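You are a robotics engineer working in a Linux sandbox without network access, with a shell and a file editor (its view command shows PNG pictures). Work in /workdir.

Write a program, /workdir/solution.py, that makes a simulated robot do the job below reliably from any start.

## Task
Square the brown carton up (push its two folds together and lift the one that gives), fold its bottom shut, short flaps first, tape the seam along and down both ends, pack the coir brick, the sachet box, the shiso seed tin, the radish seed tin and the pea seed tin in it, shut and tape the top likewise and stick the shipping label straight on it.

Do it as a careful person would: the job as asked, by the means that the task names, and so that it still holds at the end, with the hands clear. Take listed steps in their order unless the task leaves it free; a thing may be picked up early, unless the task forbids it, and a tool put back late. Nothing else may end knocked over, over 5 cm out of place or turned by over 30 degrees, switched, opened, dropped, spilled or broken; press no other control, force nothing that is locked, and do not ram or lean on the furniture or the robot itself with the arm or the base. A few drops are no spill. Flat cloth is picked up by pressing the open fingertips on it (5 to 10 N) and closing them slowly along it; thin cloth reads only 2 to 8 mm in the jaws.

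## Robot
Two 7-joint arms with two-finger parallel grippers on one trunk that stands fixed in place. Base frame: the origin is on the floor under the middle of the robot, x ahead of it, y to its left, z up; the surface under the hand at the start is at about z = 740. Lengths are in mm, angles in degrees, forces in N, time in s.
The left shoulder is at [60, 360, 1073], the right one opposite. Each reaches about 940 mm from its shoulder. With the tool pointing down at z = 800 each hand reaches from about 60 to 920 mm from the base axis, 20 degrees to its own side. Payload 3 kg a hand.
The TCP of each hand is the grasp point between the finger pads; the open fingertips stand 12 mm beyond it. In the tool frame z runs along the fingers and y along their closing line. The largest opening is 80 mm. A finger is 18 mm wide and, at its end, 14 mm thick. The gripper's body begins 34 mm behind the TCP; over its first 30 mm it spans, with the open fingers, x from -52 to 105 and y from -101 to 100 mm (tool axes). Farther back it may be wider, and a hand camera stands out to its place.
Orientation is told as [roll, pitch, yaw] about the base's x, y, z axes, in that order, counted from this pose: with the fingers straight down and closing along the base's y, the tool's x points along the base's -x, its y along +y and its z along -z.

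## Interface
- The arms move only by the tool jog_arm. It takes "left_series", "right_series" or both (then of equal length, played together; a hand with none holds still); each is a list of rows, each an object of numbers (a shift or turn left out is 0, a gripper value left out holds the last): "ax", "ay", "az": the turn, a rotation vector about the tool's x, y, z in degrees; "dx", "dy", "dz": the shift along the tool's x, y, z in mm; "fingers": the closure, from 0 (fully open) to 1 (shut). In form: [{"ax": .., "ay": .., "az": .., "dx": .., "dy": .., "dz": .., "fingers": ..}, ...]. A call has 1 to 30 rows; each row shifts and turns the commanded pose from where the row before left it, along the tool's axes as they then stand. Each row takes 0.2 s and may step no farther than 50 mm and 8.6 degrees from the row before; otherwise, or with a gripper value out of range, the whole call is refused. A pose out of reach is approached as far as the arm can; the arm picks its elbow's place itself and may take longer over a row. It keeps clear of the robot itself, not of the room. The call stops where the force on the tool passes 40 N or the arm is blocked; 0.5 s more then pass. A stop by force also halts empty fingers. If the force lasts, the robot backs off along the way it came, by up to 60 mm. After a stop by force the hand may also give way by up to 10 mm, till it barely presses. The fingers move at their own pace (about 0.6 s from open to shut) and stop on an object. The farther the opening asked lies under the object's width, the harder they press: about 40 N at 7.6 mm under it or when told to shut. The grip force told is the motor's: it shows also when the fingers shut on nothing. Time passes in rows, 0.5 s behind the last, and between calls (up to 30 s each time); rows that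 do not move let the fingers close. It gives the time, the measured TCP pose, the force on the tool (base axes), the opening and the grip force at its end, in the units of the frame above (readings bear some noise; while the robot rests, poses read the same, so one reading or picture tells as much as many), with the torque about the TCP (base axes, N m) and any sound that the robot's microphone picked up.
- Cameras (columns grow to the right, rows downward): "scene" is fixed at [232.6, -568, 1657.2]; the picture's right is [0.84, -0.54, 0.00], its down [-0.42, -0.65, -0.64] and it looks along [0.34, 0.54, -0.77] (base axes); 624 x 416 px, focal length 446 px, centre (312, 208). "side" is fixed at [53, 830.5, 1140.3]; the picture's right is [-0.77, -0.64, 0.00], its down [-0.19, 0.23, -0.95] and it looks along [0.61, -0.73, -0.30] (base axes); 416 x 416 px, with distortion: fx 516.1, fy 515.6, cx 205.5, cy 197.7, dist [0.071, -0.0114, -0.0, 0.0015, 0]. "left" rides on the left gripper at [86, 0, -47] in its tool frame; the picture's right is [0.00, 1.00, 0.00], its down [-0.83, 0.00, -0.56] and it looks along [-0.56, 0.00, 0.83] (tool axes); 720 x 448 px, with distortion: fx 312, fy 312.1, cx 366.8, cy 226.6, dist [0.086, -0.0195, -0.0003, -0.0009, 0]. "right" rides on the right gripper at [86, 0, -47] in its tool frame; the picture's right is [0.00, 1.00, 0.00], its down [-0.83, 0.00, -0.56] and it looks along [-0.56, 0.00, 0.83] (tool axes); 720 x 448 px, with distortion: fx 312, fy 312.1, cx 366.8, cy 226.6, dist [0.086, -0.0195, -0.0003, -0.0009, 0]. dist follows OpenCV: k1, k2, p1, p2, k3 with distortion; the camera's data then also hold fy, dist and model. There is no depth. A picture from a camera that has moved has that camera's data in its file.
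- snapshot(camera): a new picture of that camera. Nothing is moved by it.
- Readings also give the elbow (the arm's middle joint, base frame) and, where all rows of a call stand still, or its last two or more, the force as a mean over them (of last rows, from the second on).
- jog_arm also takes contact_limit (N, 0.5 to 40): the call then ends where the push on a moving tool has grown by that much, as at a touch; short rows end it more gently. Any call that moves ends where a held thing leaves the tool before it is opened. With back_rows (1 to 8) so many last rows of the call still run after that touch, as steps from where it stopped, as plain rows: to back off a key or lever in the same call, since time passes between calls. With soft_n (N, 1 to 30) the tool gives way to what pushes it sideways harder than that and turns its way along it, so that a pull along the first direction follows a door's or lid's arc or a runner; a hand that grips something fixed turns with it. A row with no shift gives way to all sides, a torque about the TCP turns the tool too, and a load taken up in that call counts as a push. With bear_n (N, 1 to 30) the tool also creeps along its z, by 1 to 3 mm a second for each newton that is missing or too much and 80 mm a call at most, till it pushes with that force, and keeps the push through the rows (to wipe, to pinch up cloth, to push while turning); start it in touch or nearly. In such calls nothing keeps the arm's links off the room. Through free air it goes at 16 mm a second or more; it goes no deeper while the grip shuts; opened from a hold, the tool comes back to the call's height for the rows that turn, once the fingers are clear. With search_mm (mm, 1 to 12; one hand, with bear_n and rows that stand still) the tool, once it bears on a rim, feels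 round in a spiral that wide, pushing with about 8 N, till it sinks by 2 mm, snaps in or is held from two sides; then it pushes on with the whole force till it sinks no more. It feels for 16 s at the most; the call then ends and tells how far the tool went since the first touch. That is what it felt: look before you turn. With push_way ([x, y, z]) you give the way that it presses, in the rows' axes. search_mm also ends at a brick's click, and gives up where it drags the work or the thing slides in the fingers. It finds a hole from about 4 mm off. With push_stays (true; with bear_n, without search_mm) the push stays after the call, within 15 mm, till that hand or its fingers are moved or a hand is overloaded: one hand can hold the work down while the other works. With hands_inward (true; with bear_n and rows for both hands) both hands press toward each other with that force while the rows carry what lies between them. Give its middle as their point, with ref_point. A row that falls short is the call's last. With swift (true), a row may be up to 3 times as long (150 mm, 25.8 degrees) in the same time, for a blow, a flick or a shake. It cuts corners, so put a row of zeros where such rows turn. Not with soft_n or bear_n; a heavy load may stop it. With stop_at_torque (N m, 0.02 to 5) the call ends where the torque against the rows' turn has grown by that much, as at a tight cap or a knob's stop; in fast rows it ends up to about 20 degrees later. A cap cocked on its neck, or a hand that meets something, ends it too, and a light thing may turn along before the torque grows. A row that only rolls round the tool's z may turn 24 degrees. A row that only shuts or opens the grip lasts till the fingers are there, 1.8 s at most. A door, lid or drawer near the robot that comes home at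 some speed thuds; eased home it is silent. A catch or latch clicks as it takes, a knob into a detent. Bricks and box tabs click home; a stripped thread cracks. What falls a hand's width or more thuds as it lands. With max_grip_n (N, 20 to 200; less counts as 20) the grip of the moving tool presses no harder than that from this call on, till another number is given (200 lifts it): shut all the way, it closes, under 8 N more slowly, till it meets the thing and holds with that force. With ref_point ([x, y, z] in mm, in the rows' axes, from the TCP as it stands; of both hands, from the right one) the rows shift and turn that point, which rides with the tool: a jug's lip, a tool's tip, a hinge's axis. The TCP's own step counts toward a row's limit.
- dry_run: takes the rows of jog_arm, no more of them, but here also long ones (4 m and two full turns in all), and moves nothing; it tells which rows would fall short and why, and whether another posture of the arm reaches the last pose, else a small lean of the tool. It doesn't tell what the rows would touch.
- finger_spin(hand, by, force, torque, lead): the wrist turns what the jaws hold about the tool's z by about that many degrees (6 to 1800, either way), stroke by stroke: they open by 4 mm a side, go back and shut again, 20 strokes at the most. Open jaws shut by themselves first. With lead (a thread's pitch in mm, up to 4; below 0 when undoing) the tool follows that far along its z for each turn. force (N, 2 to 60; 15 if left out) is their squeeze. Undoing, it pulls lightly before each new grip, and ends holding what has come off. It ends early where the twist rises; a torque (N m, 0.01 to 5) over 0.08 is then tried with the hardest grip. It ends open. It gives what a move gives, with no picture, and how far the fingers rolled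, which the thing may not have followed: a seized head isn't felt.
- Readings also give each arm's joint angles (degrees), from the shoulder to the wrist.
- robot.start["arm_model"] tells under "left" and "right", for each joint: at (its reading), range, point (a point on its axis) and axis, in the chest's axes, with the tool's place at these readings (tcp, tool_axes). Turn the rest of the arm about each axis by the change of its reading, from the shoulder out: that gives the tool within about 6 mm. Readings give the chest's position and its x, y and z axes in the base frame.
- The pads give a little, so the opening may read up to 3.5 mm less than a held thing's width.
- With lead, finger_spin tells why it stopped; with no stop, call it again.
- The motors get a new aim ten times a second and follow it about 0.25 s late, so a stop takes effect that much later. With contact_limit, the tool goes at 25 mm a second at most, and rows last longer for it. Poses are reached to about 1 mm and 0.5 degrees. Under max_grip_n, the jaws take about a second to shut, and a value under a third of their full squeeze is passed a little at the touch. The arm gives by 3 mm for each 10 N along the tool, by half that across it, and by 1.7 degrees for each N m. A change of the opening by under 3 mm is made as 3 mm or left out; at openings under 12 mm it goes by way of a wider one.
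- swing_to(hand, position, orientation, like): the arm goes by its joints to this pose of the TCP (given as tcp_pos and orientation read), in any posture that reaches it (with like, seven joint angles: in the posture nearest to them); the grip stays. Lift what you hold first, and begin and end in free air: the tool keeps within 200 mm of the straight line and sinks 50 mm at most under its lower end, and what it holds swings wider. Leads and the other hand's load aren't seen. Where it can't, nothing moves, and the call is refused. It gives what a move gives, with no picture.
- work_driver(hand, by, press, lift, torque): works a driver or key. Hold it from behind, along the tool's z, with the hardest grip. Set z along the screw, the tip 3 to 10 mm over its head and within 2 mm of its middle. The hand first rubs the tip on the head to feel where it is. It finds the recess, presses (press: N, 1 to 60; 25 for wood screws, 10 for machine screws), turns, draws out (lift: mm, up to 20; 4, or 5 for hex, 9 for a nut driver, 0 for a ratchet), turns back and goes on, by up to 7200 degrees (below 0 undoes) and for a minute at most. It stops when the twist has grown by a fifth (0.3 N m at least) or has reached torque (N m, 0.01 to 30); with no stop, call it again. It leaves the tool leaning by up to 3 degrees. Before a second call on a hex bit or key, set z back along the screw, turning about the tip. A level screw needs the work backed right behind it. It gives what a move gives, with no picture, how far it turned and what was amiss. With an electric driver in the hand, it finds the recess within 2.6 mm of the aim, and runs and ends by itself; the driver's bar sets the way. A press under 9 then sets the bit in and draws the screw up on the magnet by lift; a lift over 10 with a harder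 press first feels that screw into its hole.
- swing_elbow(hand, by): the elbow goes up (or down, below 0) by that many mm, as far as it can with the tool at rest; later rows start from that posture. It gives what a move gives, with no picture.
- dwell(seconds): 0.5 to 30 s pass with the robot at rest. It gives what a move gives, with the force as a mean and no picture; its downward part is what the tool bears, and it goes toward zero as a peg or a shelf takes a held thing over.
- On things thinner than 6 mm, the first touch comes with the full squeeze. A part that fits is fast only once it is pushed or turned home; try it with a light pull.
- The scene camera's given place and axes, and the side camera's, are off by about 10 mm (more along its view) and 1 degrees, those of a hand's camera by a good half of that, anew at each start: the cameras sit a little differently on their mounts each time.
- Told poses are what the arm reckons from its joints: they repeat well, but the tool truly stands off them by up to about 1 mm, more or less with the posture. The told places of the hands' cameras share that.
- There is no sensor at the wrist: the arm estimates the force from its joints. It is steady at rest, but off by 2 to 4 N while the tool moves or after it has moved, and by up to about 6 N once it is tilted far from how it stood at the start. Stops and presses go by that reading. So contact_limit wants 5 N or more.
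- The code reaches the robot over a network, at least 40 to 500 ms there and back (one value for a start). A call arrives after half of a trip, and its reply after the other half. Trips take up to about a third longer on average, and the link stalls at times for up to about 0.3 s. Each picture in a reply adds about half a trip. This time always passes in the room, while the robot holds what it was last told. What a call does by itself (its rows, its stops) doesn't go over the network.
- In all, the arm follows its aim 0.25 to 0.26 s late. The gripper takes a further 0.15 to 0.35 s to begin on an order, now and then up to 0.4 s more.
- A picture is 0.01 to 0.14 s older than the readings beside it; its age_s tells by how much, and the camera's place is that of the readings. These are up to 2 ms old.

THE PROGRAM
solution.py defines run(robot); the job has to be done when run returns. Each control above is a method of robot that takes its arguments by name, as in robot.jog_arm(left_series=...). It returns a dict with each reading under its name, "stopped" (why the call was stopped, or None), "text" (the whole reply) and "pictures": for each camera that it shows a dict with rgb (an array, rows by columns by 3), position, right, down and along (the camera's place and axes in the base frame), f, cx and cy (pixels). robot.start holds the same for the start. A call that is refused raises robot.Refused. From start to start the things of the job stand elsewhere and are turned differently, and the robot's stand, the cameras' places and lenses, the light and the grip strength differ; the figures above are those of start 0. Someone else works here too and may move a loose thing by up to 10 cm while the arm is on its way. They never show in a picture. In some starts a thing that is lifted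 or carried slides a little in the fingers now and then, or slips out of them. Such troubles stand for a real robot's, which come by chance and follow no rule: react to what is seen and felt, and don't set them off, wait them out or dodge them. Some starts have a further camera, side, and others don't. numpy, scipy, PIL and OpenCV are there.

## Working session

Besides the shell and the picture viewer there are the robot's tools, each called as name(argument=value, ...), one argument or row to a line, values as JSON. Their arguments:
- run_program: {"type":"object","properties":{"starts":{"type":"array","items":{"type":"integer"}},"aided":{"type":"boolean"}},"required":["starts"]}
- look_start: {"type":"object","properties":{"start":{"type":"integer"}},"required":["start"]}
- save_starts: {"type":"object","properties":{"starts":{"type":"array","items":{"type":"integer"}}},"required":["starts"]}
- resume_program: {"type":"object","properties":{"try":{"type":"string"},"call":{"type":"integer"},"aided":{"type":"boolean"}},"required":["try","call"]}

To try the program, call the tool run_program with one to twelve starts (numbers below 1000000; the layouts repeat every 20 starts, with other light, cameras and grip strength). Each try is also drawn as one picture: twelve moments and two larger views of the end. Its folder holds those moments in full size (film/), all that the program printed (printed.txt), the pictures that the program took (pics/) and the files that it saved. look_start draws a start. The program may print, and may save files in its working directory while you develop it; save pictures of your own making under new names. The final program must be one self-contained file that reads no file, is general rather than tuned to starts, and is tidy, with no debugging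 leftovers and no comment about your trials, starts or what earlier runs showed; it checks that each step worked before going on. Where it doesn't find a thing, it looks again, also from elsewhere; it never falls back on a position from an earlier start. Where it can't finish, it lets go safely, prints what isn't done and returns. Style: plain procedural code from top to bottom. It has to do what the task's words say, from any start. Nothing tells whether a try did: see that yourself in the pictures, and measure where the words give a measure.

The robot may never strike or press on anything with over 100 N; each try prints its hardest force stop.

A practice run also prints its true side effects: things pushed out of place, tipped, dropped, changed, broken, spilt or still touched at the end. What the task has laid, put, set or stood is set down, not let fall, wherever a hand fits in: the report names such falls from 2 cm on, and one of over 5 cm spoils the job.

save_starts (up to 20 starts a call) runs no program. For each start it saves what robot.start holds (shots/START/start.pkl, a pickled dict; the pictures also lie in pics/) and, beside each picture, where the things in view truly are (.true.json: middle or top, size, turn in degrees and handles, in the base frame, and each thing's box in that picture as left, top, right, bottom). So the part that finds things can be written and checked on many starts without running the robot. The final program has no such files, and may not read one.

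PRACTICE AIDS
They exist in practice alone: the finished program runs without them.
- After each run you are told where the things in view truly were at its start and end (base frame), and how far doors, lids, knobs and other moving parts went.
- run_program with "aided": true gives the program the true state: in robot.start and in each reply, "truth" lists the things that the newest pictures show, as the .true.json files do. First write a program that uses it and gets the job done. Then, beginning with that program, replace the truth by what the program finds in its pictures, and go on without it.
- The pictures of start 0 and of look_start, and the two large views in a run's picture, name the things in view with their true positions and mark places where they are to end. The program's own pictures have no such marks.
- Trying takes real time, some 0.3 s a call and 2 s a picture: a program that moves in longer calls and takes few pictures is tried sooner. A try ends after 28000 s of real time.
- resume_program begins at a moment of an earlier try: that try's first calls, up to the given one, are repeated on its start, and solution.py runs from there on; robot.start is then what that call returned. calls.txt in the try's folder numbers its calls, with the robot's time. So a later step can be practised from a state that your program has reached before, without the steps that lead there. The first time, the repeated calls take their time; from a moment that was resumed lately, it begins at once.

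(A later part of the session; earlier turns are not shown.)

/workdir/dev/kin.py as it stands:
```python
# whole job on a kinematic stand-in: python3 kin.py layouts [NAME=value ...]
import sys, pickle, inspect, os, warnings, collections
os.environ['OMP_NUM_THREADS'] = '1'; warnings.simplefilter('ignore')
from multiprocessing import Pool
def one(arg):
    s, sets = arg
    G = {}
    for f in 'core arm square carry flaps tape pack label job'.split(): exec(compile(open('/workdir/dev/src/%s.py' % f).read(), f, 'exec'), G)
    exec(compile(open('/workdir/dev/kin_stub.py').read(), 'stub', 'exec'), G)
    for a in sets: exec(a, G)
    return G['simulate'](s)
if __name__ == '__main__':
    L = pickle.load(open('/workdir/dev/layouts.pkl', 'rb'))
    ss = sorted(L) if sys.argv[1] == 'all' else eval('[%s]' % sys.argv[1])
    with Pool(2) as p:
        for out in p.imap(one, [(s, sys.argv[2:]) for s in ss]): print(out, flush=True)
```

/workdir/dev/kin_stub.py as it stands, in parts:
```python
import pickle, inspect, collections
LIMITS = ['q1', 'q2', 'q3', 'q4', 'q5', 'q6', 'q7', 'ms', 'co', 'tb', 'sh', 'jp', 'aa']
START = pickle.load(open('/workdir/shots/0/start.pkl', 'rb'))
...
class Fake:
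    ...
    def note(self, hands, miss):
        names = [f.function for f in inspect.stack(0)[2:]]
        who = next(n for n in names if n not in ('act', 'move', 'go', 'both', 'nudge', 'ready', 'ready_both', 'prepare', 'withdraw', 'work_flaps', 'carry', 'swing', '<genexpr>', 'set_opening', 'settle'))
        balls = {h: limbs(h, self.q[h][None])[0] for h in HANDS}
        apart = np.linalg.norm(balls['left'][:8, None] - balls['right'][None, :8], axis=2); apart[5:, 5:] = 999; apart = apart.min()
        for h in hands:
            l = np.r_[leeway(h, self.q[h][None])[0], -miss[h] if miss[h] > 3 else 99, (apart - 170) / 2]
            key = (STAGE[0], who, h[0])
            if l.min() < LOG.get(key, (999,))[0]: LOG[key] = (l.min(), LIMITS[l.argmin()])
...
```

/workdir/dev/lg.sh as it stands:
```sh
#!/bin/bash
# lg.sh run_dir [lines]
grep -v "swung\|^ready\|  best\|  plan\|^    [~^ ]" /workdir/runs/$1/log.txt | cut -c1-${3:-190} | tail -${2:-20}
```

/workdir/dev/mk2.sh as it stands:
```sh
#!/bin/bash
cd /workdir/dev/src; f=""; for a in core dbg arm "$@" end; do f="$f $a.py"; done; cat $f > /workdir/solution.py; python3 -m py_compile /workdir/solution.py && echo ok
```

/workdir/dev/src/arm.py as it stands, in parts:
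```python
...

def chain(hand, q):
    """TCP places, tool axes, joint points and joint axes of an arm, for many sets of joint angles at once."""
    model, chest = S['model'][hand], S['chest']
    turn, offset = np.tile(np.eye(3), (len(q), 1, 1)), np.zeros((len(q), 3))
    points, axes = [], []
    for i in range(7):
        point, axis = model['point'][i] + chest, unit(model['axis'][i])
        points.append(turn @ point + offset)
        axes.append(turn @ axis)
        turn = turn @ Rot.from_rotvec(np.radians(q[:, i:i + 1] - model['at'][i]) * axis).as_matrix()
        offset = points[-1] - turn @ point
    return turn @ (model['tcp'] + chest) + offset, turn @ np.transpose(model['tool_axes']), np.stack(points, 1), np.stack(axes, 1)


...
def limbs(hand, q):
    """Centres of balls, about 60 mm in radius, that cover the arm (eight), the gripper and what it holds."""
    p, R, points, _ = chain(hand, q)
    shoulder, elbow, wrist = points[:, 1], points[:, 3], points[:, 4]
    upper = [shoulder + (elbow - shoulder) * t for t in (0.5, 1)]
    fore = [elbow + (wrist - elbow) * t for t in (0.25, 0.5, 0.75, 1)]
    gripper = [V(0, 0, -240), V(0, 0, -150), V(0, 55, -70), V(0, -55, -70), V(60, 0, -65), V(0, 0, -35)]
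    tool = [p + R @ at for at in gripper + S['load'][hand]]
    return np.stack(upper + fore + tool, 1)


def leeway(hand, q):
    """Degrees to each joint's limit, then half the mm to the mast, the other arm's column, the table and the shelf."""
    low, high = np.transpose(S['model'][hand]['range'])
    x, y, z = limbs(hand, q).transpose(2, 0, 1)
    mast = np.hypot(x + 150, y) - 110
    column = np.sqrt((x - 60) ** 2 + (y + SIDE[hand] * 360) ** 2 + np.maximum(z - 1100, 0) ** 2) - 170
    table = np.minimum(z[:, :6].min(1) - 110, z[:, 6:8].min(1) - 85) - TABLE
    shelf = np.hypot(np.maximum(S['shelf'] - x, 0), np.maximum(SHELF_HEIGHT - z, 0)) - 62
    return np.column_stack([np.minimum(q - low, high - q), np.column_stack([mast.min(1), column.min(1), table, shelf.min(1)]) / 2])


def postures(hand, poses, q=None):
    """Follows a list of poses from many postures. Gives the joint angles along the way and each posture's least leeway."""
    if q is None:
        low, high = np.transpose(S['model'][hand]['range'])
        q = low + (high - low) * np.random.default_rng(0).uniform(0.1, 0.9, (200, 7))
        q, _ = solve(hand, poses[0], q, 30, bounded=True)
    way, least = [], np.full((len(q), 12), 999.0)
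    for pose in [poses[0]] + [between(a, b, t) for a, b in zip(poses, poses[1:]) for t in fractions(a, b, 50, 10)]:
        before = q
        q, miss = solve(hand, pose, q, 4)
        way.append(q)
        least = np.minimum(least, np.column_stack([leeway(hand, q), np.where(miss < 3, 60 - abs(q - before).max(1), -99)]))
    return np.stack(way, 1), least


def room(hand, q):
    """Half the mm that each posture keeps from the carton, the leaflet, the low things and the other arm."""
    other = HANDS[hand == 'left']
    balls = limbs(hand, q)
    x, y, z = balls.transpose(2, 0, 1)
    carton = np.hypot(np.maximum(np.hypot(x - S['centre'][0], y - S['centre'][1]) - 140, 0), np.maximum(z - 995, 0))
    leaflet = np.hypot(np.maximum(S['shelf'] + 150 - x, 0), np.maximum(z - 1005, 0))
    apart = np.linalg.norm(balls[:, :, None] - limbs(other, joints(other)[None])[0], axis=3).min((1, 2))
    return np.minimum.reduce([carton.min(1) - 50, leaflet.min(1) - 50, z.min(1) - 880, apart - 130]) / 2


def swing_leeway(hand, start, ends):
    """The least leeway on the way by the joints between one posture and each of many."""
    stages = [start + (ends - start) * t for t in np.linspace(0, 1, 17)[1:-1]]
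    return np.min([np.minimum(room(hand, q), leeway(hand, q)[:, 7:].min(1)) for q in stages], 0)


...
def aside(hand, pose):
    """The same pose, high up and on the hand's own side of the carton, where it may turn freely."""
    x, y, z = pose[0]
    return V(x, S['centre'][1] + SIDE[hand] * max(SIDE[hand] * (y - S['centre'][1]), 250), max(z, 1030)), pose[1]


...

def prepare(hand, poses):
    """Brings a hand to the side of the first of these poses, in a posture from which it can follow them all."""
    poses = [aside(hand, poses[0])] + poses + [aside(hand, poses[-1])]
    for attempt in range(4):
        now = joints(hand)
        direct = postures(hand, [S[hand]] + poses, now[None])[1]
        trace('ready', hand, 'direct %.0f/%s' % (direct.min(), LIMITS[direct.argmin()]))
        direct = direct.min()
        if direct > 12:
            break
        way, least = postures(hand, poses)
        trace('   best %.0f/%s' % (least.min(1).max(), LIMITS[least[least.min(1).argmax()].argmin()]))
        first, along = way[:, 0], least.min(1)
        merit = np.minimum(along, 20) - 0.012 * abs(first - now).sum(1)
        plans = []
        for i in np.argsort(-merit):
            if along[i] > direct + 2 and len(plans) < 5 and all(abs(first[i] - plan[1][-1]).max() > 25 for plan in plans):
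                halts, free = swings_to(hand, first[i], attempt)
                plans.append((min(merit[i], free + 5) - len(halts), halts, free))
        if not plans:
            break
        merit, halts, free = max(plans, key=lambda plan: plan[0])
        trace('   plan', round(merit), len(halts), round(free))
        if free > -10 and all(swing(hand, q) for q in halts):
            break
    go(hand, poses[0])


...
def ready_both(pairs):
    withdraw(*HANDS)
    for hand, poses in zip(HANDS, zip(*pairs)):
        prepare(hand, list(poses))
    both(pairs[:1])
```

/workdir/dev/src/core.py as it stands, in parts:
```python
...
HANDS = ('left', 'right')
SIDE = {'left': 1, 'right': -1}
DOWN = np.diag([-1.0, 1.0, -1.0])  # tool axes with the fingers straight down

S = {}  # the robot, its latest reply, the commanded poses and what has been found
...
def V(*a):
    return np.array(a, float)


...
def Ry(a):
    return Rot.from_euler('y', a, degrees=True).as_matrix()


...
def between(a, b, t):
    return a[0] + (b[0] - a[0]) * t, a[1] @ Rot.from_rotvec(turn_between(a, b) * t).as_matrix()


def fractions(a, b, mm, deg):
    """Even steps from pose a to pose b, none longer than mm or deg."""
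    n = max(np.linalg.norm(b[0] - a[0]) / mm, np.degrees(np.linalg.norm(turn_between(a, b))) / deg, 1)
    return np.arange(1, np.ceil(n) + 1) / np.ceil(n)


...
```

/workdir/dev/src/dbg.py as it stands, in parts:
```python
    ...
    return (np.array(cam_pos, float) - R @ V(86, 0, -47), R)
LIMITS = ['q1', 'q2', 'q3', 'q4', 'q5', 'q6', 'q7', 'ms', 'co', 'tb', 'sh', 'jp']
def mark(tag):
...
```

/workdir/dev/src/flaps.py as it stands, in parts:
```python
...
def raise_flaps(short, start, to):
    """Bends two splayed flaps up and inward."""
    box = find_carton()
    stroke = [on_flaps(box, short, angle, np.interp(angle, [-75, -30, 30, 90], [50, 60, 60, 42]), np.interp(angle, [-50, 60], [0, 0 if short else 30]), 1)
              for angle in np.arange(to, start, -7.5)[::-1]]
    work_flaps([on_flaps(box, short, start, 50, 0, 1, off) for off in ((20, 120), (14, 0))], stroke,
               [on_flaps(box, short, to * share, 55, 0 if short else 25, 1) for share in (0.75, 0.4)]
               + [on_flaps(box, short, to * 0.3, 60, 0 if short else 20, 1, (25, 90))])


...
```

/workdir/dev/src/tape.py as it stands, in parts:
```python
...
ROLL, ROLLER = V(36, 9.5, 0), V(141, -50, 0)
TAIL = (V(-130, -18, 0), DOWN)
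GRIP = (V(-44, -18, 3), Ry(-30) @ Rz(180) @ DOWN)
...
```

```bash
cd /workdir/dev/src; python3 - <<'E'
def sub(f, a, b, n=1):
    s = open(f).read(); assert a in s, (f, a); open(f, 'w').write(s.replace(a, b) if n == 0 else s.replace(a, b, n))
sub('core.py', "SIDE = {'left': 1, 'right': -1}\n", "SIDE = {'left': 1, 'right': -1}\nOTHER = {'left': 'right', 'right': 'left'}\n")
sub('arm.py', "def chain(hand, q):", "GRIPPER = [V(0, 0, -240), V(0, 0, -150), V(0, 65, -70), V(0, -65, -70), V(60, 0, -65), V(0, 0, -35)]  # balls that cover a hand\n\n\ndef chain(hand, q):")
sub('arm.py', "    gripper = [V(0, 0, -240), V(0, 0, -150), V(0, 55, -70), V(0, -55, -70), V(60, 0, -65), V(0, 0, -35)]\n", "")
sub('arm.py', "for at in gripper + ", "for at in GRIPPER + ")
sub('arm.py', '''def leeway(hand, q):
    """Degrees to each joint's limit, then half the mm to the mast, the other arm's column, the table and the shelf."""''',
'''def leeway(hand, q, other):
    """Degrees to each joint's limit, then half the mm to the mast, the other arm's column, the table, the shelf and the other hand."""''')
sub('arm.py', "    x, y, z = limbs(hand, q).transpose(2, 0, 1)\n    mast", "    balls = limbs(hand, q)\n    x, y, z = balls.transpose(2, 0, 1)\n    mast")
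sub('arm.py', "    return np.column_stack([np.minimum(q - low, high - q), np.column_stack([mast.min(1), column.min(1), table, shelf.min(1)]) / 2])",
 "    apart = np.linalg.norm(balls[:, :6, None] - other[0] - GRIPPER @ other[1].T, axis=3).min((1, 2)) - 135\n"
 "    return np.column_stack([np.minimum(q - low, high - q), np.column_stack([mast.min(1), column.min(1), table, shelf.min(1), apart]) / 2])")
sub('arm.py', '''def postures(hand, poses, q=None):
    """Follows a list of poses from many postures. Gives''', '''def postures(hand, poses, others, q=None):
    """Follows a list of poses from many postures, while the other hand follows another. Gives''')
sub('arm.py', '''    way, least = [], np.full((len(q), 12), 999.0)
    for pose in [poses[0]] + [between(a, b, t) for a, b in zip(poses, poses[1:]) for t in fractions(a, b, 50, 10)]:
''', '''    way, least = [], np.full((len(q), 13), 999.0)
    legs = zip(poses, poses[1:], others, others[1:])
    for pose, other in [(poses[0], others[0])] + [(between(a, b, t), between(c, d, t)) for a, b, c, d in legs for t in fractions(a, b, 50, 10)]:
''')
sub('arm.py', "np.column_stack([leeway(hand, q), np.where", "np.column_stack([leeway(hand, q, other), np.where")
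sub('arm.py', "    other = HANDS[hand == 'left']\n", "    other = OTHER[hand]\n")
sub('arm.py', "leeway(hand, q)[:, 7:]", "leeway(hand, q, S[OTHER[hand]])[:, 7:]")
sub('arm.py', "    return V(x, S['centre'][1] +", "    return V(np.clip(x, 440, 620), S['centre'][1] +")
sub('arm.py', '''def prepare(hand, poses):
    """Brings a hand to the side of the first of these poses, in a posture from which it can follow them all."""
    poses = [aside(hand, poses[0])] + poses + [aside(hand, poses[-1])]
''', '''def prepare(hand, poses, others):
    """Brings a hand to the side of the first of these poses, in a posture from which it can follow them all."""
    poses = [aside(hand, poses[0]), *poses, aside(hand, poses[-1])]
    others = [aside(OTHER[hand], others[0]), *others, aside(OTHER[hand], others[-1])]
''')
sub('arm.py', "postures(hand, [S[hand]] + poses, now[None])", "postures(hand, [S[hand]] + poses, others[:1] + others, now[None])")
sub('arm.py', "postures(hand, poses)\n", "postures(hand, poses, others)\n")
sub('arm.py', "    prepare(hand, poses)\n", "    prepare(hand, poses, [S[OTHER[hand]]] * len(poses))\n")
sub('arm.py', '''    for hand, poses in zip(HANDS, zip(*pairs)):
        prepare(hand, list(poses))
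''', '''    ways = dict(zip(HANDS, zip(*pairs)))
    for hand in HANDS:
        prepare(hand, ways[hand], ways[OTHER[hand]])
''')
sub('dbg.py', "'sh', 'jp']", "'sh', 'aa', 'jp']")
sub('../off2.py', "'sh', 'jp']", "'sh', 'aa', 'jp']")
sub('../kin_stub.py', "'sh', 'jp', 'aa']", "'sh', 'aa', 'jp', 'AA']")
sub('../kin_stub.py', "leeway(h, self.q[h][None])[0]", "leeway(h, self.q[h][None], self.pose[OTHER[h]])[0]")
sub('../kin_stub.py', "apart[5:, 5:] = 999; apart = apart.min()", "apart = apart[:6, :6].min()")
sub('../kin_stub.py', "(apart - 170) / 2", "(apart - 150) / 2")
sub('tape.py', "TAIL = (V(-130, -18, 0), DOWN)", "TAIL = (V(-128, -18, 2), Ry(20) @ DOWN)")
E
cd ..; time python3 kin.py all
```

```text
2 L[ 523 -452] spot [538  -2] swings [40, 62]: stood/fold_short_flaps/r -3jp, stood/raise_flaps/l 2sh, bottom /carton_pictures/l 8sh, half/swivel/l -4jp, round/tape_half/r 8q4, round/roll_tape/r 7q6, upright/carton_pictures/r 8q4, splayed/pack/l -9q1, top fol/tape_half/r 8q4, top fol/roll_tape/r 7q6, up/lay_label/r -6jp
5 L[ 483 -409] spot [498  56] swings [41, 53]: stood/raise_flaps/l 2sh, bottom /carton_pictures/l 8sh, round/tape_half/r -10q6, round/roll_tape/r 0q6, top fol/roll_tape/r 0q6
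7 L[ 472 -400] spot [487  38] swings [38, 67]: stood/raise_flaps/l 2sh, bottom /carton_pictures/l 8sh, bottom /find_gun/r 5q4, bottom /hold_shut/r 5q4, bottom /tape_half/r 3q4, bottom /roll_tape/r 8q6, half/carton_pictures/r 5q4, round/carton_pictures/l 8q2, round/find_gun/r 5q4, round/hold_shut/r 5q4, round/tape_half/r 3q4, round/roll_tape/r -0q6, taped/carton_pictures/r 5q4, top fol/find_gun/r 5q4, top fol/hold_shut/r 5q4, top fol/tape_half/r 3q4, top fol/roll_tape/r -0q6, label/peel_label/r 7q4
10 L[ 700 -362] spot [600 118] swings [14, 10]: stood/raise_flaps/l 3sh, bottom /tape_half/r -7q6, half/swivel/l -25jp, round/roll_tape/r -0q6, upright/swivel/r -3jp, top fol/tape_half/r -9jp
13 L[ 487 -461] spot [502 -20] swings [32, 54]: stood/swivel/r 8q5, stood/raise_flaps/l 2sh, bottom /carton_pictures/l 8sh, bottom /find_gun/r 4q4, bottom /hold_shut/r 4q4, bottom /tape_half/r 2q4, bottom /roll_tape/r 8q2, half/carton_pictures/r 3q4, round/find_gun/r 3q4, round/hold_shut/r 3q4, round/tape_half/r 1q4, round/roll_tape/r 4q6, taped/carton_pictures/r 3q4, upright/carton_pictures/r 7q4, top fol/find_gun/r 4q4, top fol/hold_shut/r 4q4, top fol/tape_half/r 1q4, top fol/roll_tape/r 4q6, up/press_label/l -0q1
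14 L[ 672 -456] spot [572 -17] swings [30, 19]: stood/raise_flaps/l 3sh, bottom /carton_pictures/l 9sh, packed/raise_flaps/r -4jp
19 L[ 572 -450] spot [550  -8] swings [45, 21]: stood/carton_pictures/r -8jp, stood/fold_short_flaps/r -3jp, stood/raise_flaps/l 2sh, bottom /carton_pictures/l 8sh, bottom /tape_half/r -27q5, round/roll_tape/r 8q6, packed/carton_pictures/l -12jp, top fol/roll_tape/r 8q6
real	1m50.822s
user	3m14.904s
sys	0m8.562s
```

```bash
cd /workdir/dev/src; sed -i 's/for off in ((20, 120), (14, 0))/for off in ((20, 70), (14, 0))/' flaps.py; ../mk2.sh square carry flaps tape pack label aid job
```

```text
ok
```

run_program(
  starts=[22,27,30,33,34],
  aided=true,
)

```text
start 22: the program ran to its end; ended at 121 s after 72 calls; force stops 0; side effects: none; picture: runs/095_start22/film.png
truly, at the start (base frame, mm): brown carton middle [405.0, 29.0, 742.0], turned -69.0 degrees; coir brick middle [598.0, 317.0, 763.0], turned -153.0 degrees; brown carton inside top [363.0, 13.0, 818.0], turned -69.0 degrees; sachet box middle [541.0, 445.0, 761.0], turned -160.0 degrees; shiso seed tin middle [446.0, 427.0, 766.0], turned -164.0 degrees; radish seed tin middle [484.0, 343.0, 766.0], turned -154.0 degrees; pea seed tin middle [521.0, 259.0, 766.0], turned -144.0 degrees; shipping label middle [523.0, -452.0, 815.0], turned -92.0 degrees; picking board middle [528.0, 362.0, 743.0], turned -156.0 degrees; carton leaflet middle [828.0, -190.0, 873.0], turned -86.0 degrees; brown carton left top flap middle [472.0, 92.0, 748.0], turned to 0.0 degrees (shut 90.0, open 0.0); brown carton back top flap middle [541.0, -80.0, 751.0], turned to 0.0 degrees (shut 90.0, open 0.0); brown carton left wall middle [393.0, 62.0, 748.0], turned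 to 2.0 degrees (shut 90.0, open 0.0); red tape gun middle [500.0, -290.0, 769.0], turned 13.0 degrees; brown carton front top flap middle [488.0, 60.0, 742.0], turned to 0.0 degrees (shut 90.0, open 0.0); brown carton right wall middle [471.0, -144.0, 744.0], turned to 2.0 degrees (shut 90.0, open 0.0)
truly, at the end (base frame, mm): brown carton middle [536.0, 81.0, 742.0], turned -90.0 degrees; coir brick middle [598.0, 316.0, 763.0], turned -153.0 degrees; brown carton inside top [492.0, 81.0, 818.0], turned -90.0 degrees; sachet box middle [541.0, 444.0, 761.0], turned -160.0 degrees; shiso seed tin middle [446.0, 426.0, 766.0], turned -164.0 degrees; radish seed tin middle [484.0, 342.0, 766.0], turned -154.0 degrees; pea seed tin middle [521.0, 258.0, 766.0], turned -144.0 degrees; shipping label middle [523.0, -452.0, 815.0], turned -92.0 degrees; red tape gun middle [500.0, -290.0, 769.0], turned 13.0 degrees; brown carton right wall middle [536.0, -104.0, 744.0], turned to 2.0 degrees (shut 90.0, open 0.0); picking board middle [528.0, 361.0, 743.0], turned -156.0 degrees; brown carton back wall middle [536.0, -69.0, 751.0], turned to 178.0 degrees (shut 90.0, open 0.0); brown carton right bottom flap middle [451.0, -104.0, 744.0], turned to -0.0 degrees (shut 90.0, open 0.0); brown carton back bottom flap middle [447.0, -69.0, 751.0], turned to 0.0 degrees (shut 90.0, open 0.0); brown carton back top flap middle [625.0, -69.0, 751.0], turned to 0.0 degrees (shut 90.0, open 0.0); brown carton left wall middle [537.0, 116.0, 748.0], turned to 2.0 degrees (shut 90.0, open 0.0)
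truly, parts that move: brown carton left top flap turns from 90 (shut) to 0 (open) degrees: 0 at the start, 0 to 0 on the way, 0 at the end; brown carton back top flap turns from 90 (shut) to 0 (open) degrees: 0 at the start, 0 to 0 on the way, 0 at the end; brown carton left wall turns from 90 (shut) to 0 (open) degrees: 2 at the start, 2 to 2 on the way, 2 at the end; brown carton front top flap turns from 90 (shut) to 0 (open) degrees: 0 at the start, 0 to 0.1 on the way, 0.1 at the end; brown carton right wall turns from 90 (shut) to 0 (open) degrees: 2 at the start, 2 to 2 on the way, 2 at the end; brown carton back wall turns from 90 (shut) to 0 (open) degrees: 178 at the start, 178 to 178 on the way, 178 at the end; brown carton right bottom flap turns from 90 (shut) to 0 (open) degrees: -0 at the start, -0 to -0 on the way, -0 at the end; brown carton back bottom flap turns from 90 (shut) to 0 (open) degrees: 0 at the start, 0 to 0 on the way, 0 at the end
solution.py:875: RuntimeWarning: divide by zero encountered in scalar divide
  return V(*c['centre'][:2], 0) - Rz(h) @ V(0, 77 / sind(c['tilt']) - (900 - c['centre'][2]) / np.tan(np.radians(c['tilt'])), 0), h
solution.py:875: RuntimeWarning: invalid value encountered in scalar subtract
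  return V(*c['centre'][:2], 0) - Rz(h) @ V(0, 77 / sind(c['tilt']) - (900 - c['centre'][2]) / np.tan(np.radians(c['tilt'])), 0), h

start 27: the program ran to its end; ended at 1629 s after 965 calls; force stops 0; side effects: none; picture: runs/095_start27/film.png
truly, at the start (base frame, mm): brown carton middle [410.0, 105.0, 742.0], turned -90.0 degrees; coir brick middle [385.0, 419.0, 763.0], turned 76.0 degrees; brown carton inside top [365.0, 105.0, 818.0], turned -90.0 degrees; sachet box middle [519.0, 379.0, 761.0], turned 69.0 degrees; shiso seed tin middle [567.0, 463.0, 766.0], turned 65.0 degrees; radish seed tin middle [479.0, 489.0, 766.0], turned 75.0 degrees; pea seed tin middle [391.0, 515.0, 766.0], turned 85.0 degrees; shipping label middle [472.0, -400.0, 815.0], turned -90.0 degrees; brown carton front top flap middle [499.0, 105.0, 742.0], turned to 0.0 degrees (shut 90.0, open 0.0); brown carton left top flap middle [495.0, 140.0, 748.0], turned to 0.0 degrees (shut 90.0, open 0.0); brown carton left wall middle [410.0, 140.0, 748.0], turned to 2.0 degrees (shut 90.0, open 0.0); brown carton back top flap middle [499.0, -45.0, 751.0], turned to 0.0 degrees (shut 90.0, open 0.0); brown carton back wall middle [410.0, -45.0, 751.0], turned to 178.0 degrees (shut 90.0, open 0.0); picking board middle [465.0, 443.0, 743.0], turned 73.0 degrees; brown carton left bottom flap middle [325.0, 140.0, 748.0], turned to 0.0 degrees (shut 90.0, open 0.0); brown carton front bottom flap middle [321.0, 105.0, 742.0], turned to 0.0 degrees (shut 90.0, open 0.0)
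truly, at the end (base frame, mm): brown carton middle [457.0, 109.0, 792.0], turned 30.0 degrees; coir brick middle [509.0, 79.0, 763.0], turned 31.0 degrees; brown carton inside top [496.0, 43.0, 748.0], turned 30.0 degrees; sachet box middle [456.0, 56.0, 761.0], turned 32.0 degrees; shiso seed tin middle [500.0, -9.0, 766.0], turned -92.0 degrees; radish seed tin middle [474.0, 80.0, 798.0], turned -25.0 degrees; pea seed tin middle [501.0, 32.0, 803.0], turned -16.0 degrees; shipping label middle [518.0, 15.0, 845.0], turned -59.0 degrees; brown carton front top flap middle [477.0, 76.0, 843.0], turned to 90.2 degrees (shut 90.0, open 0.0); brown carton back top flap middle [519.0, 11.0, 843.0], turned to 90.2 degrees (shut 90.0, open 0.0); brown carton left top flap middle [434.0, 7.0, 839.0], turned to 89.9 degrees (shut 90.0, open 0.0); red tape gun middle [441.0, -234.0, 769.0], turned 2.0 degrees; brown carton right top flap middle [562.0, 80.0, 839.0], turned to 89.9 degrees (shut 90.0, open 0.0); brown carton back wall middle [538.0, -22.0, 792.0], turned to 91.6 degrees (shut 90.0, open 0.0); brown carton left wall middle [401.0, -13.0, 792.0], turned to 88.4 degrees (shut 90.0, open 0.0); brown carton right wall middle [595.0, 100.0, 792.0], turned to 88.4 degrees (shut 90.0, open 0.0)
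truly, parts that move: brown carton front top flap turns from 90 (shut) to 0 (open) degrees: 0 at the start, -120.4 to 90.3 on the way, 90.2 at the end; brown carton left top flap turns from 90 (shut) to 0 (open) degrees: 0 at the start, -125.9 to 150.6 on the way, 89.9 at the end; brown carton left wall turns from 90 (shut) to 0 (open) degrees: 2 at the start, 2 to 135 on the way, 88.4 at the end; brown carton back top flap turns from 90 (shut) to 0 (open) degrees: 0 at the start, -115 to 90.3 on the way, 90.2 at the end; brown carton back wall turns from 90 (shut) to 0 (open) degrees: 178 at the start, 45 to 178 on the way, 91.6 at the end; brown carton left bottom flap turns from 90 (shut) to 0 (open) degrees: 0 at the start, 0 to 148.5 on the way, 89.7 at the end; brown carton front bottom flap turns from 90 (shut) to 0 (open) degrees: 0 at the start, -88.5 to 90.3 on the way, 90 at the end; brown carton back bottom flap turns from 90 (shut) to 0 (open) degrees: 0 at the start, -88.3 to 90.3 on the way, 90 at the end

start 30: the program ran to its end; ended at 849 s after 520 calls; force stops 0; side effects: kit shiso was dropped, not set down; shiso seed tin was let fall 15 cm into its place; picture: runs/095_start30/film.png
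truly, at the start (base frame, mm): brown carton middle [648.0, 204.0, 742.0], turned -78.0 degrees; coir brick middle [548.0, 431.0, 763.0], turned 103.0 degrees; brown carton inside top [604.0, 195.0, 818.0], turned -78.0 degrees; sachet box middle [686.0, 456.0, 761.0], turned 96.0 degrees; shiso seed tin middle [691.0, 553.0, 766.0], turned 92.0 degrees; radish seed tin middle [600.0, 536.0, 766.0], turned 102.0 degrees; pea seed tin middle [510.0, 520.0, 766.0], turned 112.0 degrees; shipping label middle [700.0, -362.0, 815.0], turned -85.0 degrees; brown carton back bottom flap middle [592.0, 39.0, 751.0], turned to 0.0 degrees (shut 90.0, open 0.0); brown carton right bottom flap middle [603.0, 6.0, 744.0], turned to -0.0 degrees (shut 90.0, open 0.0); brown carton front bottom flap middle [561.0, 186.0, 742.0], turned to 0.0 degrees (shut 90.0, open 0.0); brown carton back wall middle [679.0, 58.0, 751.0], turned to 178.0 degrees (shut 90.0, open 0.0); brown carton left bottom flap middle [557.0, 221.0, 748.0], turned to 0.0 degrees (shut 90.0, open 0.0); red tape gun middle [620.0, -154.0, 769.0], turned 10.0 degrees; brown carton left wall middle [640.0, 239.0, 748.0], turned to 2.0 degrees (shut 90.0, open 0.0); brown carton back top flap middle [766.0, 76.0, 751.0], turned to 0.0 degrees (shut 90.0, open 0.0)
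truly, at the end (base frame, mm): brown carton middle [539.0, 69.0, 792.0], turned 129.0 degrees; coir brick middle [564.0, 121.0, 763.0], turned 129.0 degrees; brown carton inside top [598.0, 118.0, 748.0], turned 129.0 degrees; sachet box middle [593.0, 74.0, 762.0], turned 129.0 degrees; shiso seed tin middle [631.0, 451.0, 773.0], turned 74.0 degrees; radish seed tin middle [600.0, 536.0, 766.0], turned 102.0 degrees; pea seed tin middle [510.0, 520.0, 766.0], turned 112.0 degrees; shipping label middle [700.0, -362.0, 815.0], turned -85.0 degrees; brown carton back top flap middle [684.0, 189.0, 859.0], turned to -65.6 degrees (shut 90.0, open 0.0); picking board middle [609.0, 489.0, 743.0], turned 100.0 degrees; brown carton right top flap middle [504.0, 232.0, 851.0], turned to -71.8 degrees (shut 90.0, open 0.0); brown carton back wall middle [657.0, 167.0, 792.0], turned to 90.3 degrees (shut 90.0, open 0.0); brown carton left top flap middle [692.0, 4.0, 851.0], turned to -71.7 degrees (shut 90.0, open 0.0); brown carton front top flap middle [512.0, 47.0, 858.0], turned to -67.2 degrees (shut 90.0, open 0.0); brown carton right wall middle [527.0, 204.0, 792.0], turned to 89.7 degrees (shut 90.0, open 0.0); red tape gun middle [618.0, -150.0, 769.0], turned 10.0 degrees
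truly, parts that move: brown carton back bottom flap turns from 90 (shut) to 0 (open) degrees: 0 at the start, -89.2 to 90.3 on the way, 90 at the end; brown carton right bottom flap turns from 90 (shut) to 0 (open) degrees: -0 at the start, -0 to 151.7 on the way, 89.8 at the end; brown carton front bottom flap turns from 90 (shut) to 0 (open) degrees: 0 at the start, -88.4 to 90.3 on the way, 90.1 at the end; brown carton back wall turns from 90 (shut) to 0 (open) degrees: 178 at the start, 45 to 178 on the way, 90.3 at the end; brown carton left bottom flap turns from 90 (shut) to 0 (open) degrees: 0 at the start, 0 to 143.7 on the way, 89.8 at the end; brown carton left wall turns from 90 (shut) to 0 (open) degrees: 2 at the start, 2 to 135 on the way, 89.7 at the end; brown carton back top flap turns from 90 (shut) to 0 (open) degrees: 0 at the start, -115.5 to 2.3 on the way, -65.6 at the end; brown carton left top flap turns from 90 (shut) to 0 (open) degrees: 0 at the start, -125.2 to 0 on the way, -71.7 at the end
solution.py:416: UserWarning: Gimbal lock detected. Setting third angle to zero since it is not possible to uniquely determine all angles.
  if free > -10 and all(swing(hand, q) for q in halts):

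start 33: the program ran to its end; ended at 150 s after 92 calls; force stops 1, the hardest at 40 N; side effects: kit carton is still touched; kit carton back is still touched; picture: runs/095_start33/film.png
truly, at the start (base frame, mm): brown carton middle [401.0, 47.0, 742.0], turned -98.0 degrees; coir brick middle [395.0, 397.0, 763.0], turned 34.0 degrees; brown carton inside top [357.0, 53.0, 818.0], turned -98.0 degrees; sachet box middle [468.0, 277.0, 761.0], turned 27.0 degrees; shiso seed tin middle [560.0, 307.0, 766.0], turned 23.0 degrees; radish seed tin middle [512.0, 385.0, 766.0], turned 33.0 degrees; pea seed tin middle [464.0, 464.0, 766.0], turned 43.0 degrees; shipping label middle [487.0, -461.0, 815.0], turned -95.0 degrees; picking board middle [471.0, 361.0, 743.0], turned 31.0 degrees; brown carton left top flap middle [491.0, 70.0, 748.0], turned to 0.0 degrees (shut 90.0, open 0.0); brown carton front top flap middle [489.0, 34.0, 742.0], turned to 0.0 degrees (shut 90.0, open 0.0); white t-shirt middle [776.0, 180.0, 782.0], its own corners (two of the hem, then the upper outer ends) [[653.0, 178.0, 744.0], [791.0, 200.0, 741.0], [684.0, 54.0, 742.0], [703.0, 242.0, 741.0]], the middle of its top edge [905.0, 150.0, 744.0], 13% lying open; carton leaflet middle [783.0, -227.0, 873.0], turned -96.0 degrees; brown carton back top flap middle [468.0, -114.0, 751.0], turned to 0.0 degrees (shut 90.0, open 0.0); brown carton left wall middle [407.0, 82.0, 748.0], turned to 2.0 degrees (shut 90.0, open 0.0); brown carton back wall middle [380.0, -101.0, 751.0], turned to 178.0 degrees (shut 90.0, open 0.0)
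truly, at the end (base frame, mm): brown carton middle [502.0, 122.0, 854.0], turned -90.0 degrees; coir brick middle [395.0, 397.0, 763.0], turned 34.0 degrees; radish seed tin middle [512.0, 385.0, 766.0], turned 33.0 degrees; pea seed tin middle [464.0, 464.0, 766.0], turned 43.0 degrees; shipping label middle [487.0, -461.0, 815.0], turned -95.0 degrees; brown carton back wall middle [501.0, -32.0, 854.0], turned to 91.1 degrees (shut 90.0, open 0.0); brown carton back bottom flap middle [413.0, -32.0, 854.0], turned to 0.0 degrees (shut 90.0, open 0.0); brown carton front top flap middle [590.0, 122.0, 854.0], turned to 0.1 degrees (shut 90.0, open 0.0); brown carton front bottom flap middle [413.0, 122.0, 854.0], turned to 0.1 degrees (shut 90.0, open 0.0); brown carton back top flap middle [590.0, -32.0, 854.0], turned to 0.0 degrees (shut 90.0, open 0.0); brown carton left wall middle [502.0, 47.0, 966.0], turned to 88.9 degrees (shut 90.0, open 0.0); brown carton left top flap middle [586.0, 47.0, 966.0], turned to 0.0 degrees (shut 90.0, open 0.0); brown carton left bottom flap middle [417.0, 47.0, 966.0], turned to 0.0 degrees (shut 90.0, open 0.0); brown carton right bottom flap middle [417.0, 43.0, 742.0], turned to 0.1 degrees (shut 90.0, open 0.0); picking board middle [471.0, 361.0, 743.0], turned 31.0 degrees; red tape gun middle [455.0, -300.0, 769.0], turned 10.0 degrees
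truly, parts that move: brown carton left top flap turns from 90 (shut) to 0 (open) degrees: 0 at the start, 0 to 0 on the way, 0 at the end; brown carton front top flap turns from 90 (shut) to 0 (open) degrees: 0 at the start, 0 to 0.1 on the way, 0.1 at the end; brown carton back top flap turns from 90 (shut) to 0 (open) degrees: 0 at the start, 0 to 0 on the way, 0 at the end; brown carton left wall turns from 90 (shut) to 0 (open) degrees: 2 at the start, 2 to 135 on the way, 88.9 at the end; brown carton back wall turns from 90 (shut) to 0 (open) degrees: 178 at the start, 45 to 178 on the way, 91.1 at the end; brown carton left bottom flap turns from 90 (shut) to 0 (open) degrees: 0 at the start, 0 to 0 on the way, 0 at the end; brown carton back bottom flap turns from 90 (shut) to 0 (open) degrees: 0 at the start, 0 to 0 on the way, 0 at the end; brown carton right wall turns from 90 (shut) to 0 (open) degrees: 2 at the start, 2 to 135 on the way, 73.5 at the end

start 34: the program ran to its end; ended at 1746 s after 915 calls; force stops 0; side effects: none; picture: runs/095_start34/film.png
truly, at the start (base frame, mm): brown carton middle [580.0, 84.0, 742.0], turned -65.0 degrees; coir brick middle [551.0, 439.0, 763.0], turned 32.0 degrees; brown carton inside top [539.0, 65.0, 818.0], turned -65.0 degrees; sachet box middle [619.0, 317.0, 761.0], turned 25.0 degrees; shiso seed tin middle [712.0, 344.0, 766.0], turned 21.0 degrees; radish seed tin middle [667.0, 425.0, 766.0], turned 31.0 degrees; pea seed tin middle [622.0, 505.0, 766.0], turned 41.0 degrees; shipping label middle [672.0, -456.0, 815.0], turned -99.0 degrees; brown carton back bottom flap middle [561.0, -90.0, 751.0], turned to 0.0 degrees (shut 90.0, open 0.0); brown carton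 right bottom flap middle [580.0, -120.0, 744.0], turned to -0.0 degrees (shut 90.0, open 0.0); brown carton back wall middle [642.0, -53.0, 751.0], turned to 178.0 degrees (shut 90.0, open 0.0); brown carton front bottom flap middle [499.0, 47.0, 742.0], turned to 0.0 degrees (shut 90.0, open 0.0); brown carton right wall middle [657.0, -85.0, 744.0], turned to 2.0 degrees (shut 90.0, open 0.0); brown carton left bottom flap middle [488.0, 80.0, 748.0], turned to 0.0 degrees (shut 90.0, open 0.0); red tape gun middle [598.0, -289.0, 769.0], turned 10.0 degrees; brown carton left wall middle [565.0, 116.0, 748.0], turned to 2.0 degrees (shut 90.0, open 0.0)
truly, at the end (base frame, mm): brown carton middle [534.0, 49.0, 792.0], turned 30.0 degrees; coir brick middle [583.0, 16.0, 763.0], turned 31.0 degrees; brown carton inside top [572.0, -17.0, 748.0], turned 30.0 degrees; sachet box middle [531.0, -7.0, 761.0], turned 32.0 degrees; shiso seed tin middle [574.0, -71.0, 766.0], turned -140.0 degrees; radish seed tin middle [550.0, 19.0, 798.0], turned -69.0 degrees; pea seed tin middle [579.0, -30.0, 803.0], turned -62.0 degrees; shipping label middle [592.0, -47.0, 845.0], turned -60.0 degrees; brown carton front top flap middle [553.0, 16.0, 843.0], turned to 90.2 degrees (shut 90.0, open 0.0); brown carton back top flap middle [595.0, -49.0, 843.0], turned to 90.1 degrees (shut 90.0, open 0.0); brown carton left top flap middle [509.0, -52.0, 839.0], turned to 89.9 degrees (shut 90.0, open 0.0); red tape gun middle [597.0, -287.0, 769.0], turned 10.0 degrees; brown carton right top flap middle [638.0, 20.0, 839.0], turned to 89.9 degrees (shut 90.0, open 0.0); brown carton back wall middle [614.0, -82.0, 792.0], turned to 91.5 degrees (shut 90.0, open 0.0); brown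 carton left wall middle [477.0, -72.0, 792.0], turned to 88.5 degrees (shut 90.0, open 0.0); brown carton right wall middle [671.0, 39.0, 792.0], turned to 88.5 degrees (shut 90.0, open 0.0)
truly, parts that move: brown carton back bottom flap turns from 90 (shut) to 0 (open) degrees: 0 at the start, -89.9 to 90.3 on the way, 90 at the end; brown carton right bottom flap turns from 90 (shut) to 0 (open) degrees: -0 at the start, -0 to 151.6 on the way, 89.7 at the end; brown carton back wall turns from 90 (shut) to 0 (open) degrees: 178 at the start, 45 to 178 on the way, 91.5 at the end; brown carton front bottom flap turns from 90 (shut) to 0 (open) degrees: 0 at the start, -89.3 to 90.3 on the way, 90 at the end; brown carton right wall turns from 90 (shut) to 0 (open) degrees: 2 at the start, 2 to 135 on the way, 88.5 at the end; brown carton left bottom flap turns from 90 (shut) to 0 (open) degrees: 0 at the start, 0 to 148.4 on the way, 89.7 at the end; brown carton left wall turns from 90 (shut) to 0 (open) degrees: 2 at the start, 2 to 135 on the way, 88.5 at the end; brown carton left top flap turns from 90 (shut) to 0 (open) degrees: 0 at the start, -127 to 148 on the way, 89.9 at the end
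```

```bash
cd /workdir; echo == 22; dev/lg.sh 095_start22 40 200 | head -16; echo == 33; dev/lg.sh 095_start33 22 220; echo == 30; dev/lg.sh 095_start30 34 220
```

```text
== 22
spot [538.  -2.   0.] label [ 523. -452.  815.] gun [ 500. -290.  769.]
MARK surveyed 24 t=29
sheet #30 t=40 c=[405.0, 29.0, 742.0] yaw -69.0 tilt 0 [2.0]  | FL[1.1 0.4 0.6] FR[ 0.2 -0.5 -0.6]
on sheet #38 t=55 c=[405.0, 29.0, 742.0] yaw -69.0 tilt 0 [2.0]  | FL[-1.1  3.5 11.5] FR[-4.7 -4.  17.9]
dragged #39 t=60 c=[535.0, 73.0, 742.0] yaw -90.0 tilt 0 [2.0]  | FL[-4.6 -0.5  9.8] FR[-5.4 -5.7 14.5]
sheet #46 t=68 c=[535.0, 73.0, 742.0] yaw -90.0 tilt 0 [2.0]  | FL[1.  0.3 1.7] FR[-1.4 -2.5 -0.2]
pushed #54 t=81 c=[537.0, 73.0, 742.0] yaw -90.0 tilt 0 [2.0]  | FL[ 0.4 19.2  7.6] FR[ -0.4 -20.5   3. ]
opened #57 t=97 c=[536.0, 81.0, 742.0] yaw -90.0 tilt 0 [2.0]  | FL[ 0.6 -1.1  0. ] FR[-1.1 -0.7 -0.5]
eased #59 t=104 c=[536.0, 81.0, 742.0] yaw -90.0 tilt 0 [2.0]  | FL[ 0.8 -1.5 -0.7] FR[-0.2 -1.2 -1. ]
right off #60 t=107 c=[536.0, 81.0, 742.0] yaw -90.0 tilt 0 [2.0]  | FL[ 0.8 -1.6 -0.8] FR[-2.3 -0.7  0.2]
let go #61 t=110 c=[536.0, 81.0, 742.0] yaw -90.0 tilt 0 [2.0]  | FL[ 0.1 -0.9 -1.1] FR[-2.2 -0.8  0.2]
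MARK squared 62 t=112
tube #68 t=118 c=[536.0, 81.0, 742.0] yaw -90.0 tilt 0 [2.0]  | FL[0.5 0.9 1.5] FR[-1.7 -1.3 -0.2]
    carry([(grip, heading, 90), (grip + V(0, 0, 60), heading, 90), (end + V(-15, 0, 955), 0, 135),
  File "solution.py", line 525, in carry
    way = clamp_way(stations, tilt, half)
== 33
pushed #62 t=92 c=[501.0, 62.0, 742.0] yaw -90.0 tilt 0 [2.0]  | FL[-1.  21.6  4.8] FR[  0.6 -22.1   3.4]
opened #65 t=107 c=[501.0, 94.0, 851.0] yaw -90.0 tilt 83 [135.0]  | FL[0.4 3.3 5. ] FR[ 0.5 -5.8 -5.1]
eased #67 t=114 c=[501.0, 95.0, 851.0] yaw -90.0 tilt 82 [108.1]  | FL[ 0.7  0.4 13.3] FR[-0.7 -2.8  0.7]
right off #68 t=118 c=[501.0, 94.0, 852.0] yaw -90.0 tilt 82 [82.1]  | FL[ 0.5  0.5 15. ] FR[-0.2  0.2  0.3]
let go #69 t=120 c=[501.0, 110.0, 848.0] yaw -90.0 tilt 73 [73.5]  | FL[-0.1 -1.3 -1.1] FR[-0.2  0.4  0.4]
MARK squared 70 t=123
tube #76 t=128 c=[501.0, 110.0, 848.0] yaw -90.0 tilt 73 [73.5]  | FL[-1.9 -0.9  1. ] FR[ 0.  -0.8  0.2]
clamped #87 t=147 c=[503.0, 109.0, 851.0] yaw -90.0 tilt 78 [78.4]  | FL[-3.2 19.1 10.9] FR[ -2.8 -23.1   7.5]
   #88 t=148 ['stops so far: 1, the hardest at 40 N', 'stopped in row 2 (left hand): the force on the tool passed its limit at 40 N (the readings are from after the stop); the commanded pose is now the measured one']
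  File "solution.py", line 532, in carry
    both(way[:-1], mm=20, deg=5); watch('carried')
  File "solution.py", line 167, in both
    return move(dict(zip(HANDS, zip(*pairs))), **options)
  File "solution.py", line 155, in move
    raise Trouble(reply['stopped'] or 'a hand fell short of its aim')
<run_path>.Trouble: stopped in row 2 (left hand): the force on the tool passed its limit at 40 N (the readings are from after the stop); the commanded pose is now the measured one

TROUBLE stopped in row 2 (left hand): the force on the tool passed its limit at 40 N (the readings are from after the stop); the commanded pose is now the measured one
 qL [ 108.  -74. -109.  140.   41.   34.  -50.] qR [-120.  -35.  134.  135.  118.  104.  -63.]
 #88 t=148 c=[501.0, 121.0, 854.0] yaw -87.0 tilt 89 [88.9]  | FL[-1.8  3.4  0.6] FR[-1.2  1.6 -2.5]
left [501.8 136.6 907.6] [-90.9, 0.1, 0.1]
right [500.2 -45.7 907.4] [88.9, 0.1, 0.1]
== 30
MARK splayed 463 t=763
box #469 t=770 c=[543.0, 67.0, 792.0] yaw 130.0 tilt 90 [90.3] baT=-66 frT=-67 leT=-72 riT=-72 | FL[-0.8  1.9  0.2] FR[ 0.9  1.  -0.9]
carton [602.1 116.3   0. ] -50.0 -0.16947738356175832
coir brick width 51.4 32.5 [-0.4 -0.9 -0.3]
[ 22.5  16.6 926. ] [-0.6  0.7 -0.1]
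touch False [ 0.4 -0.3  0.7]
[ 21.7  25.  776. ] [-0.1  1.1  0.1]
let go (array([ 25.2,  26. , 763. ]), 6, 130.0)
 #487 t=800 c=[543.0, 66.0, 792.0] yaw 130.0 tilt 90 [90.3] baT=-66 frB=90 frT=-67 leT=-72 riT=-72 | FL[-0.2  1.8  1.5] FR[ 0.6  1.  -0.3]
packed coir brick [ 25.2  26.  763. ] 6 130.0
sachet box width 46.5 31.7 [ 0.3 -0.7 -1.2]
[-25.9  25.7 932. ] [-0.4  0.6  1. ]
touch False [ 0.2 -1.1  1.3]
[-26.7  34.1 783. ] [-0.2  0.2  3.3]
let go (array([-26.7,  34.1, 762. ]), 7, 129.0)
 #506 t=830 c=[539.0, 69.0, 792.0] yaw 129.0 tilt 90 [90.3] baT=-66 frB=90 frT=-67 leB=90 leT=-72 riT=-72 | FL[0.1 0.4 1. ] FR[0.4 1.8 0.2]
packed coir brick [ 28.   26.3 763. ] 5 129.0
packed sachet box [-26.7  34.1 762. ] 7 129.0
shiso seed tin width 52.1 31.5 [ 0.2 -1.2 -1.1]
   MOVED #516 shiso seed tin [691.0, 553.0, 766.0] 92.0 -> [631.0, 451.0, 773.0] 74.0 L [673.4, 398.1, 938.3] R [581.6, -112.6, 1074.5]
   #516 t=848 ['heard: thud', 'stopped in row 13 (left hand): the held thing left the tool; the commanded pose is now the measured one']
  File "solution.py", line 786, in pack
    go('left', *way, mm=25); shot('left', 'held%03d' % NCALL[0]); t = seen(name); trace(t and box[1].T @ (V(*t['centre']) - box[0]), force('left'))
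  File "solution.py", line 162, in go
    return move({hand: poses}, **options)
  File "solution.py", line 155, in move
    raise Trouble(reply['stopped'] or 'a hand fell short of its aim')
<run_path>.Trouble: stopped in row 13 (left hand): the held thing left the tool; the commanded pose is now the measured one

TROUBLE stopped in row 13 (left hand): the held thing left the tool; the commanded pose is now the measured one
 qL [ -1.  18.   0. 118. -31.  39. -78.] qR [ 43.   2. -22. 118.  24.  55. -82.]
 #516 t=848 c=[539.0, 69.0, 792.0] yaw 129.0 tilt 90 [90.3] baT=-66 frT=-67 leT=-72 riT=-72 | FL[-0.7  3.7 -1. ] FR[0.7 2.5 0.7]
left [673.4 398.1 938.3] [5.2, 20.0, -99.4]
right [ 581.6 -112.6 1074.5] [0.0, -19.7, 89.8]
```

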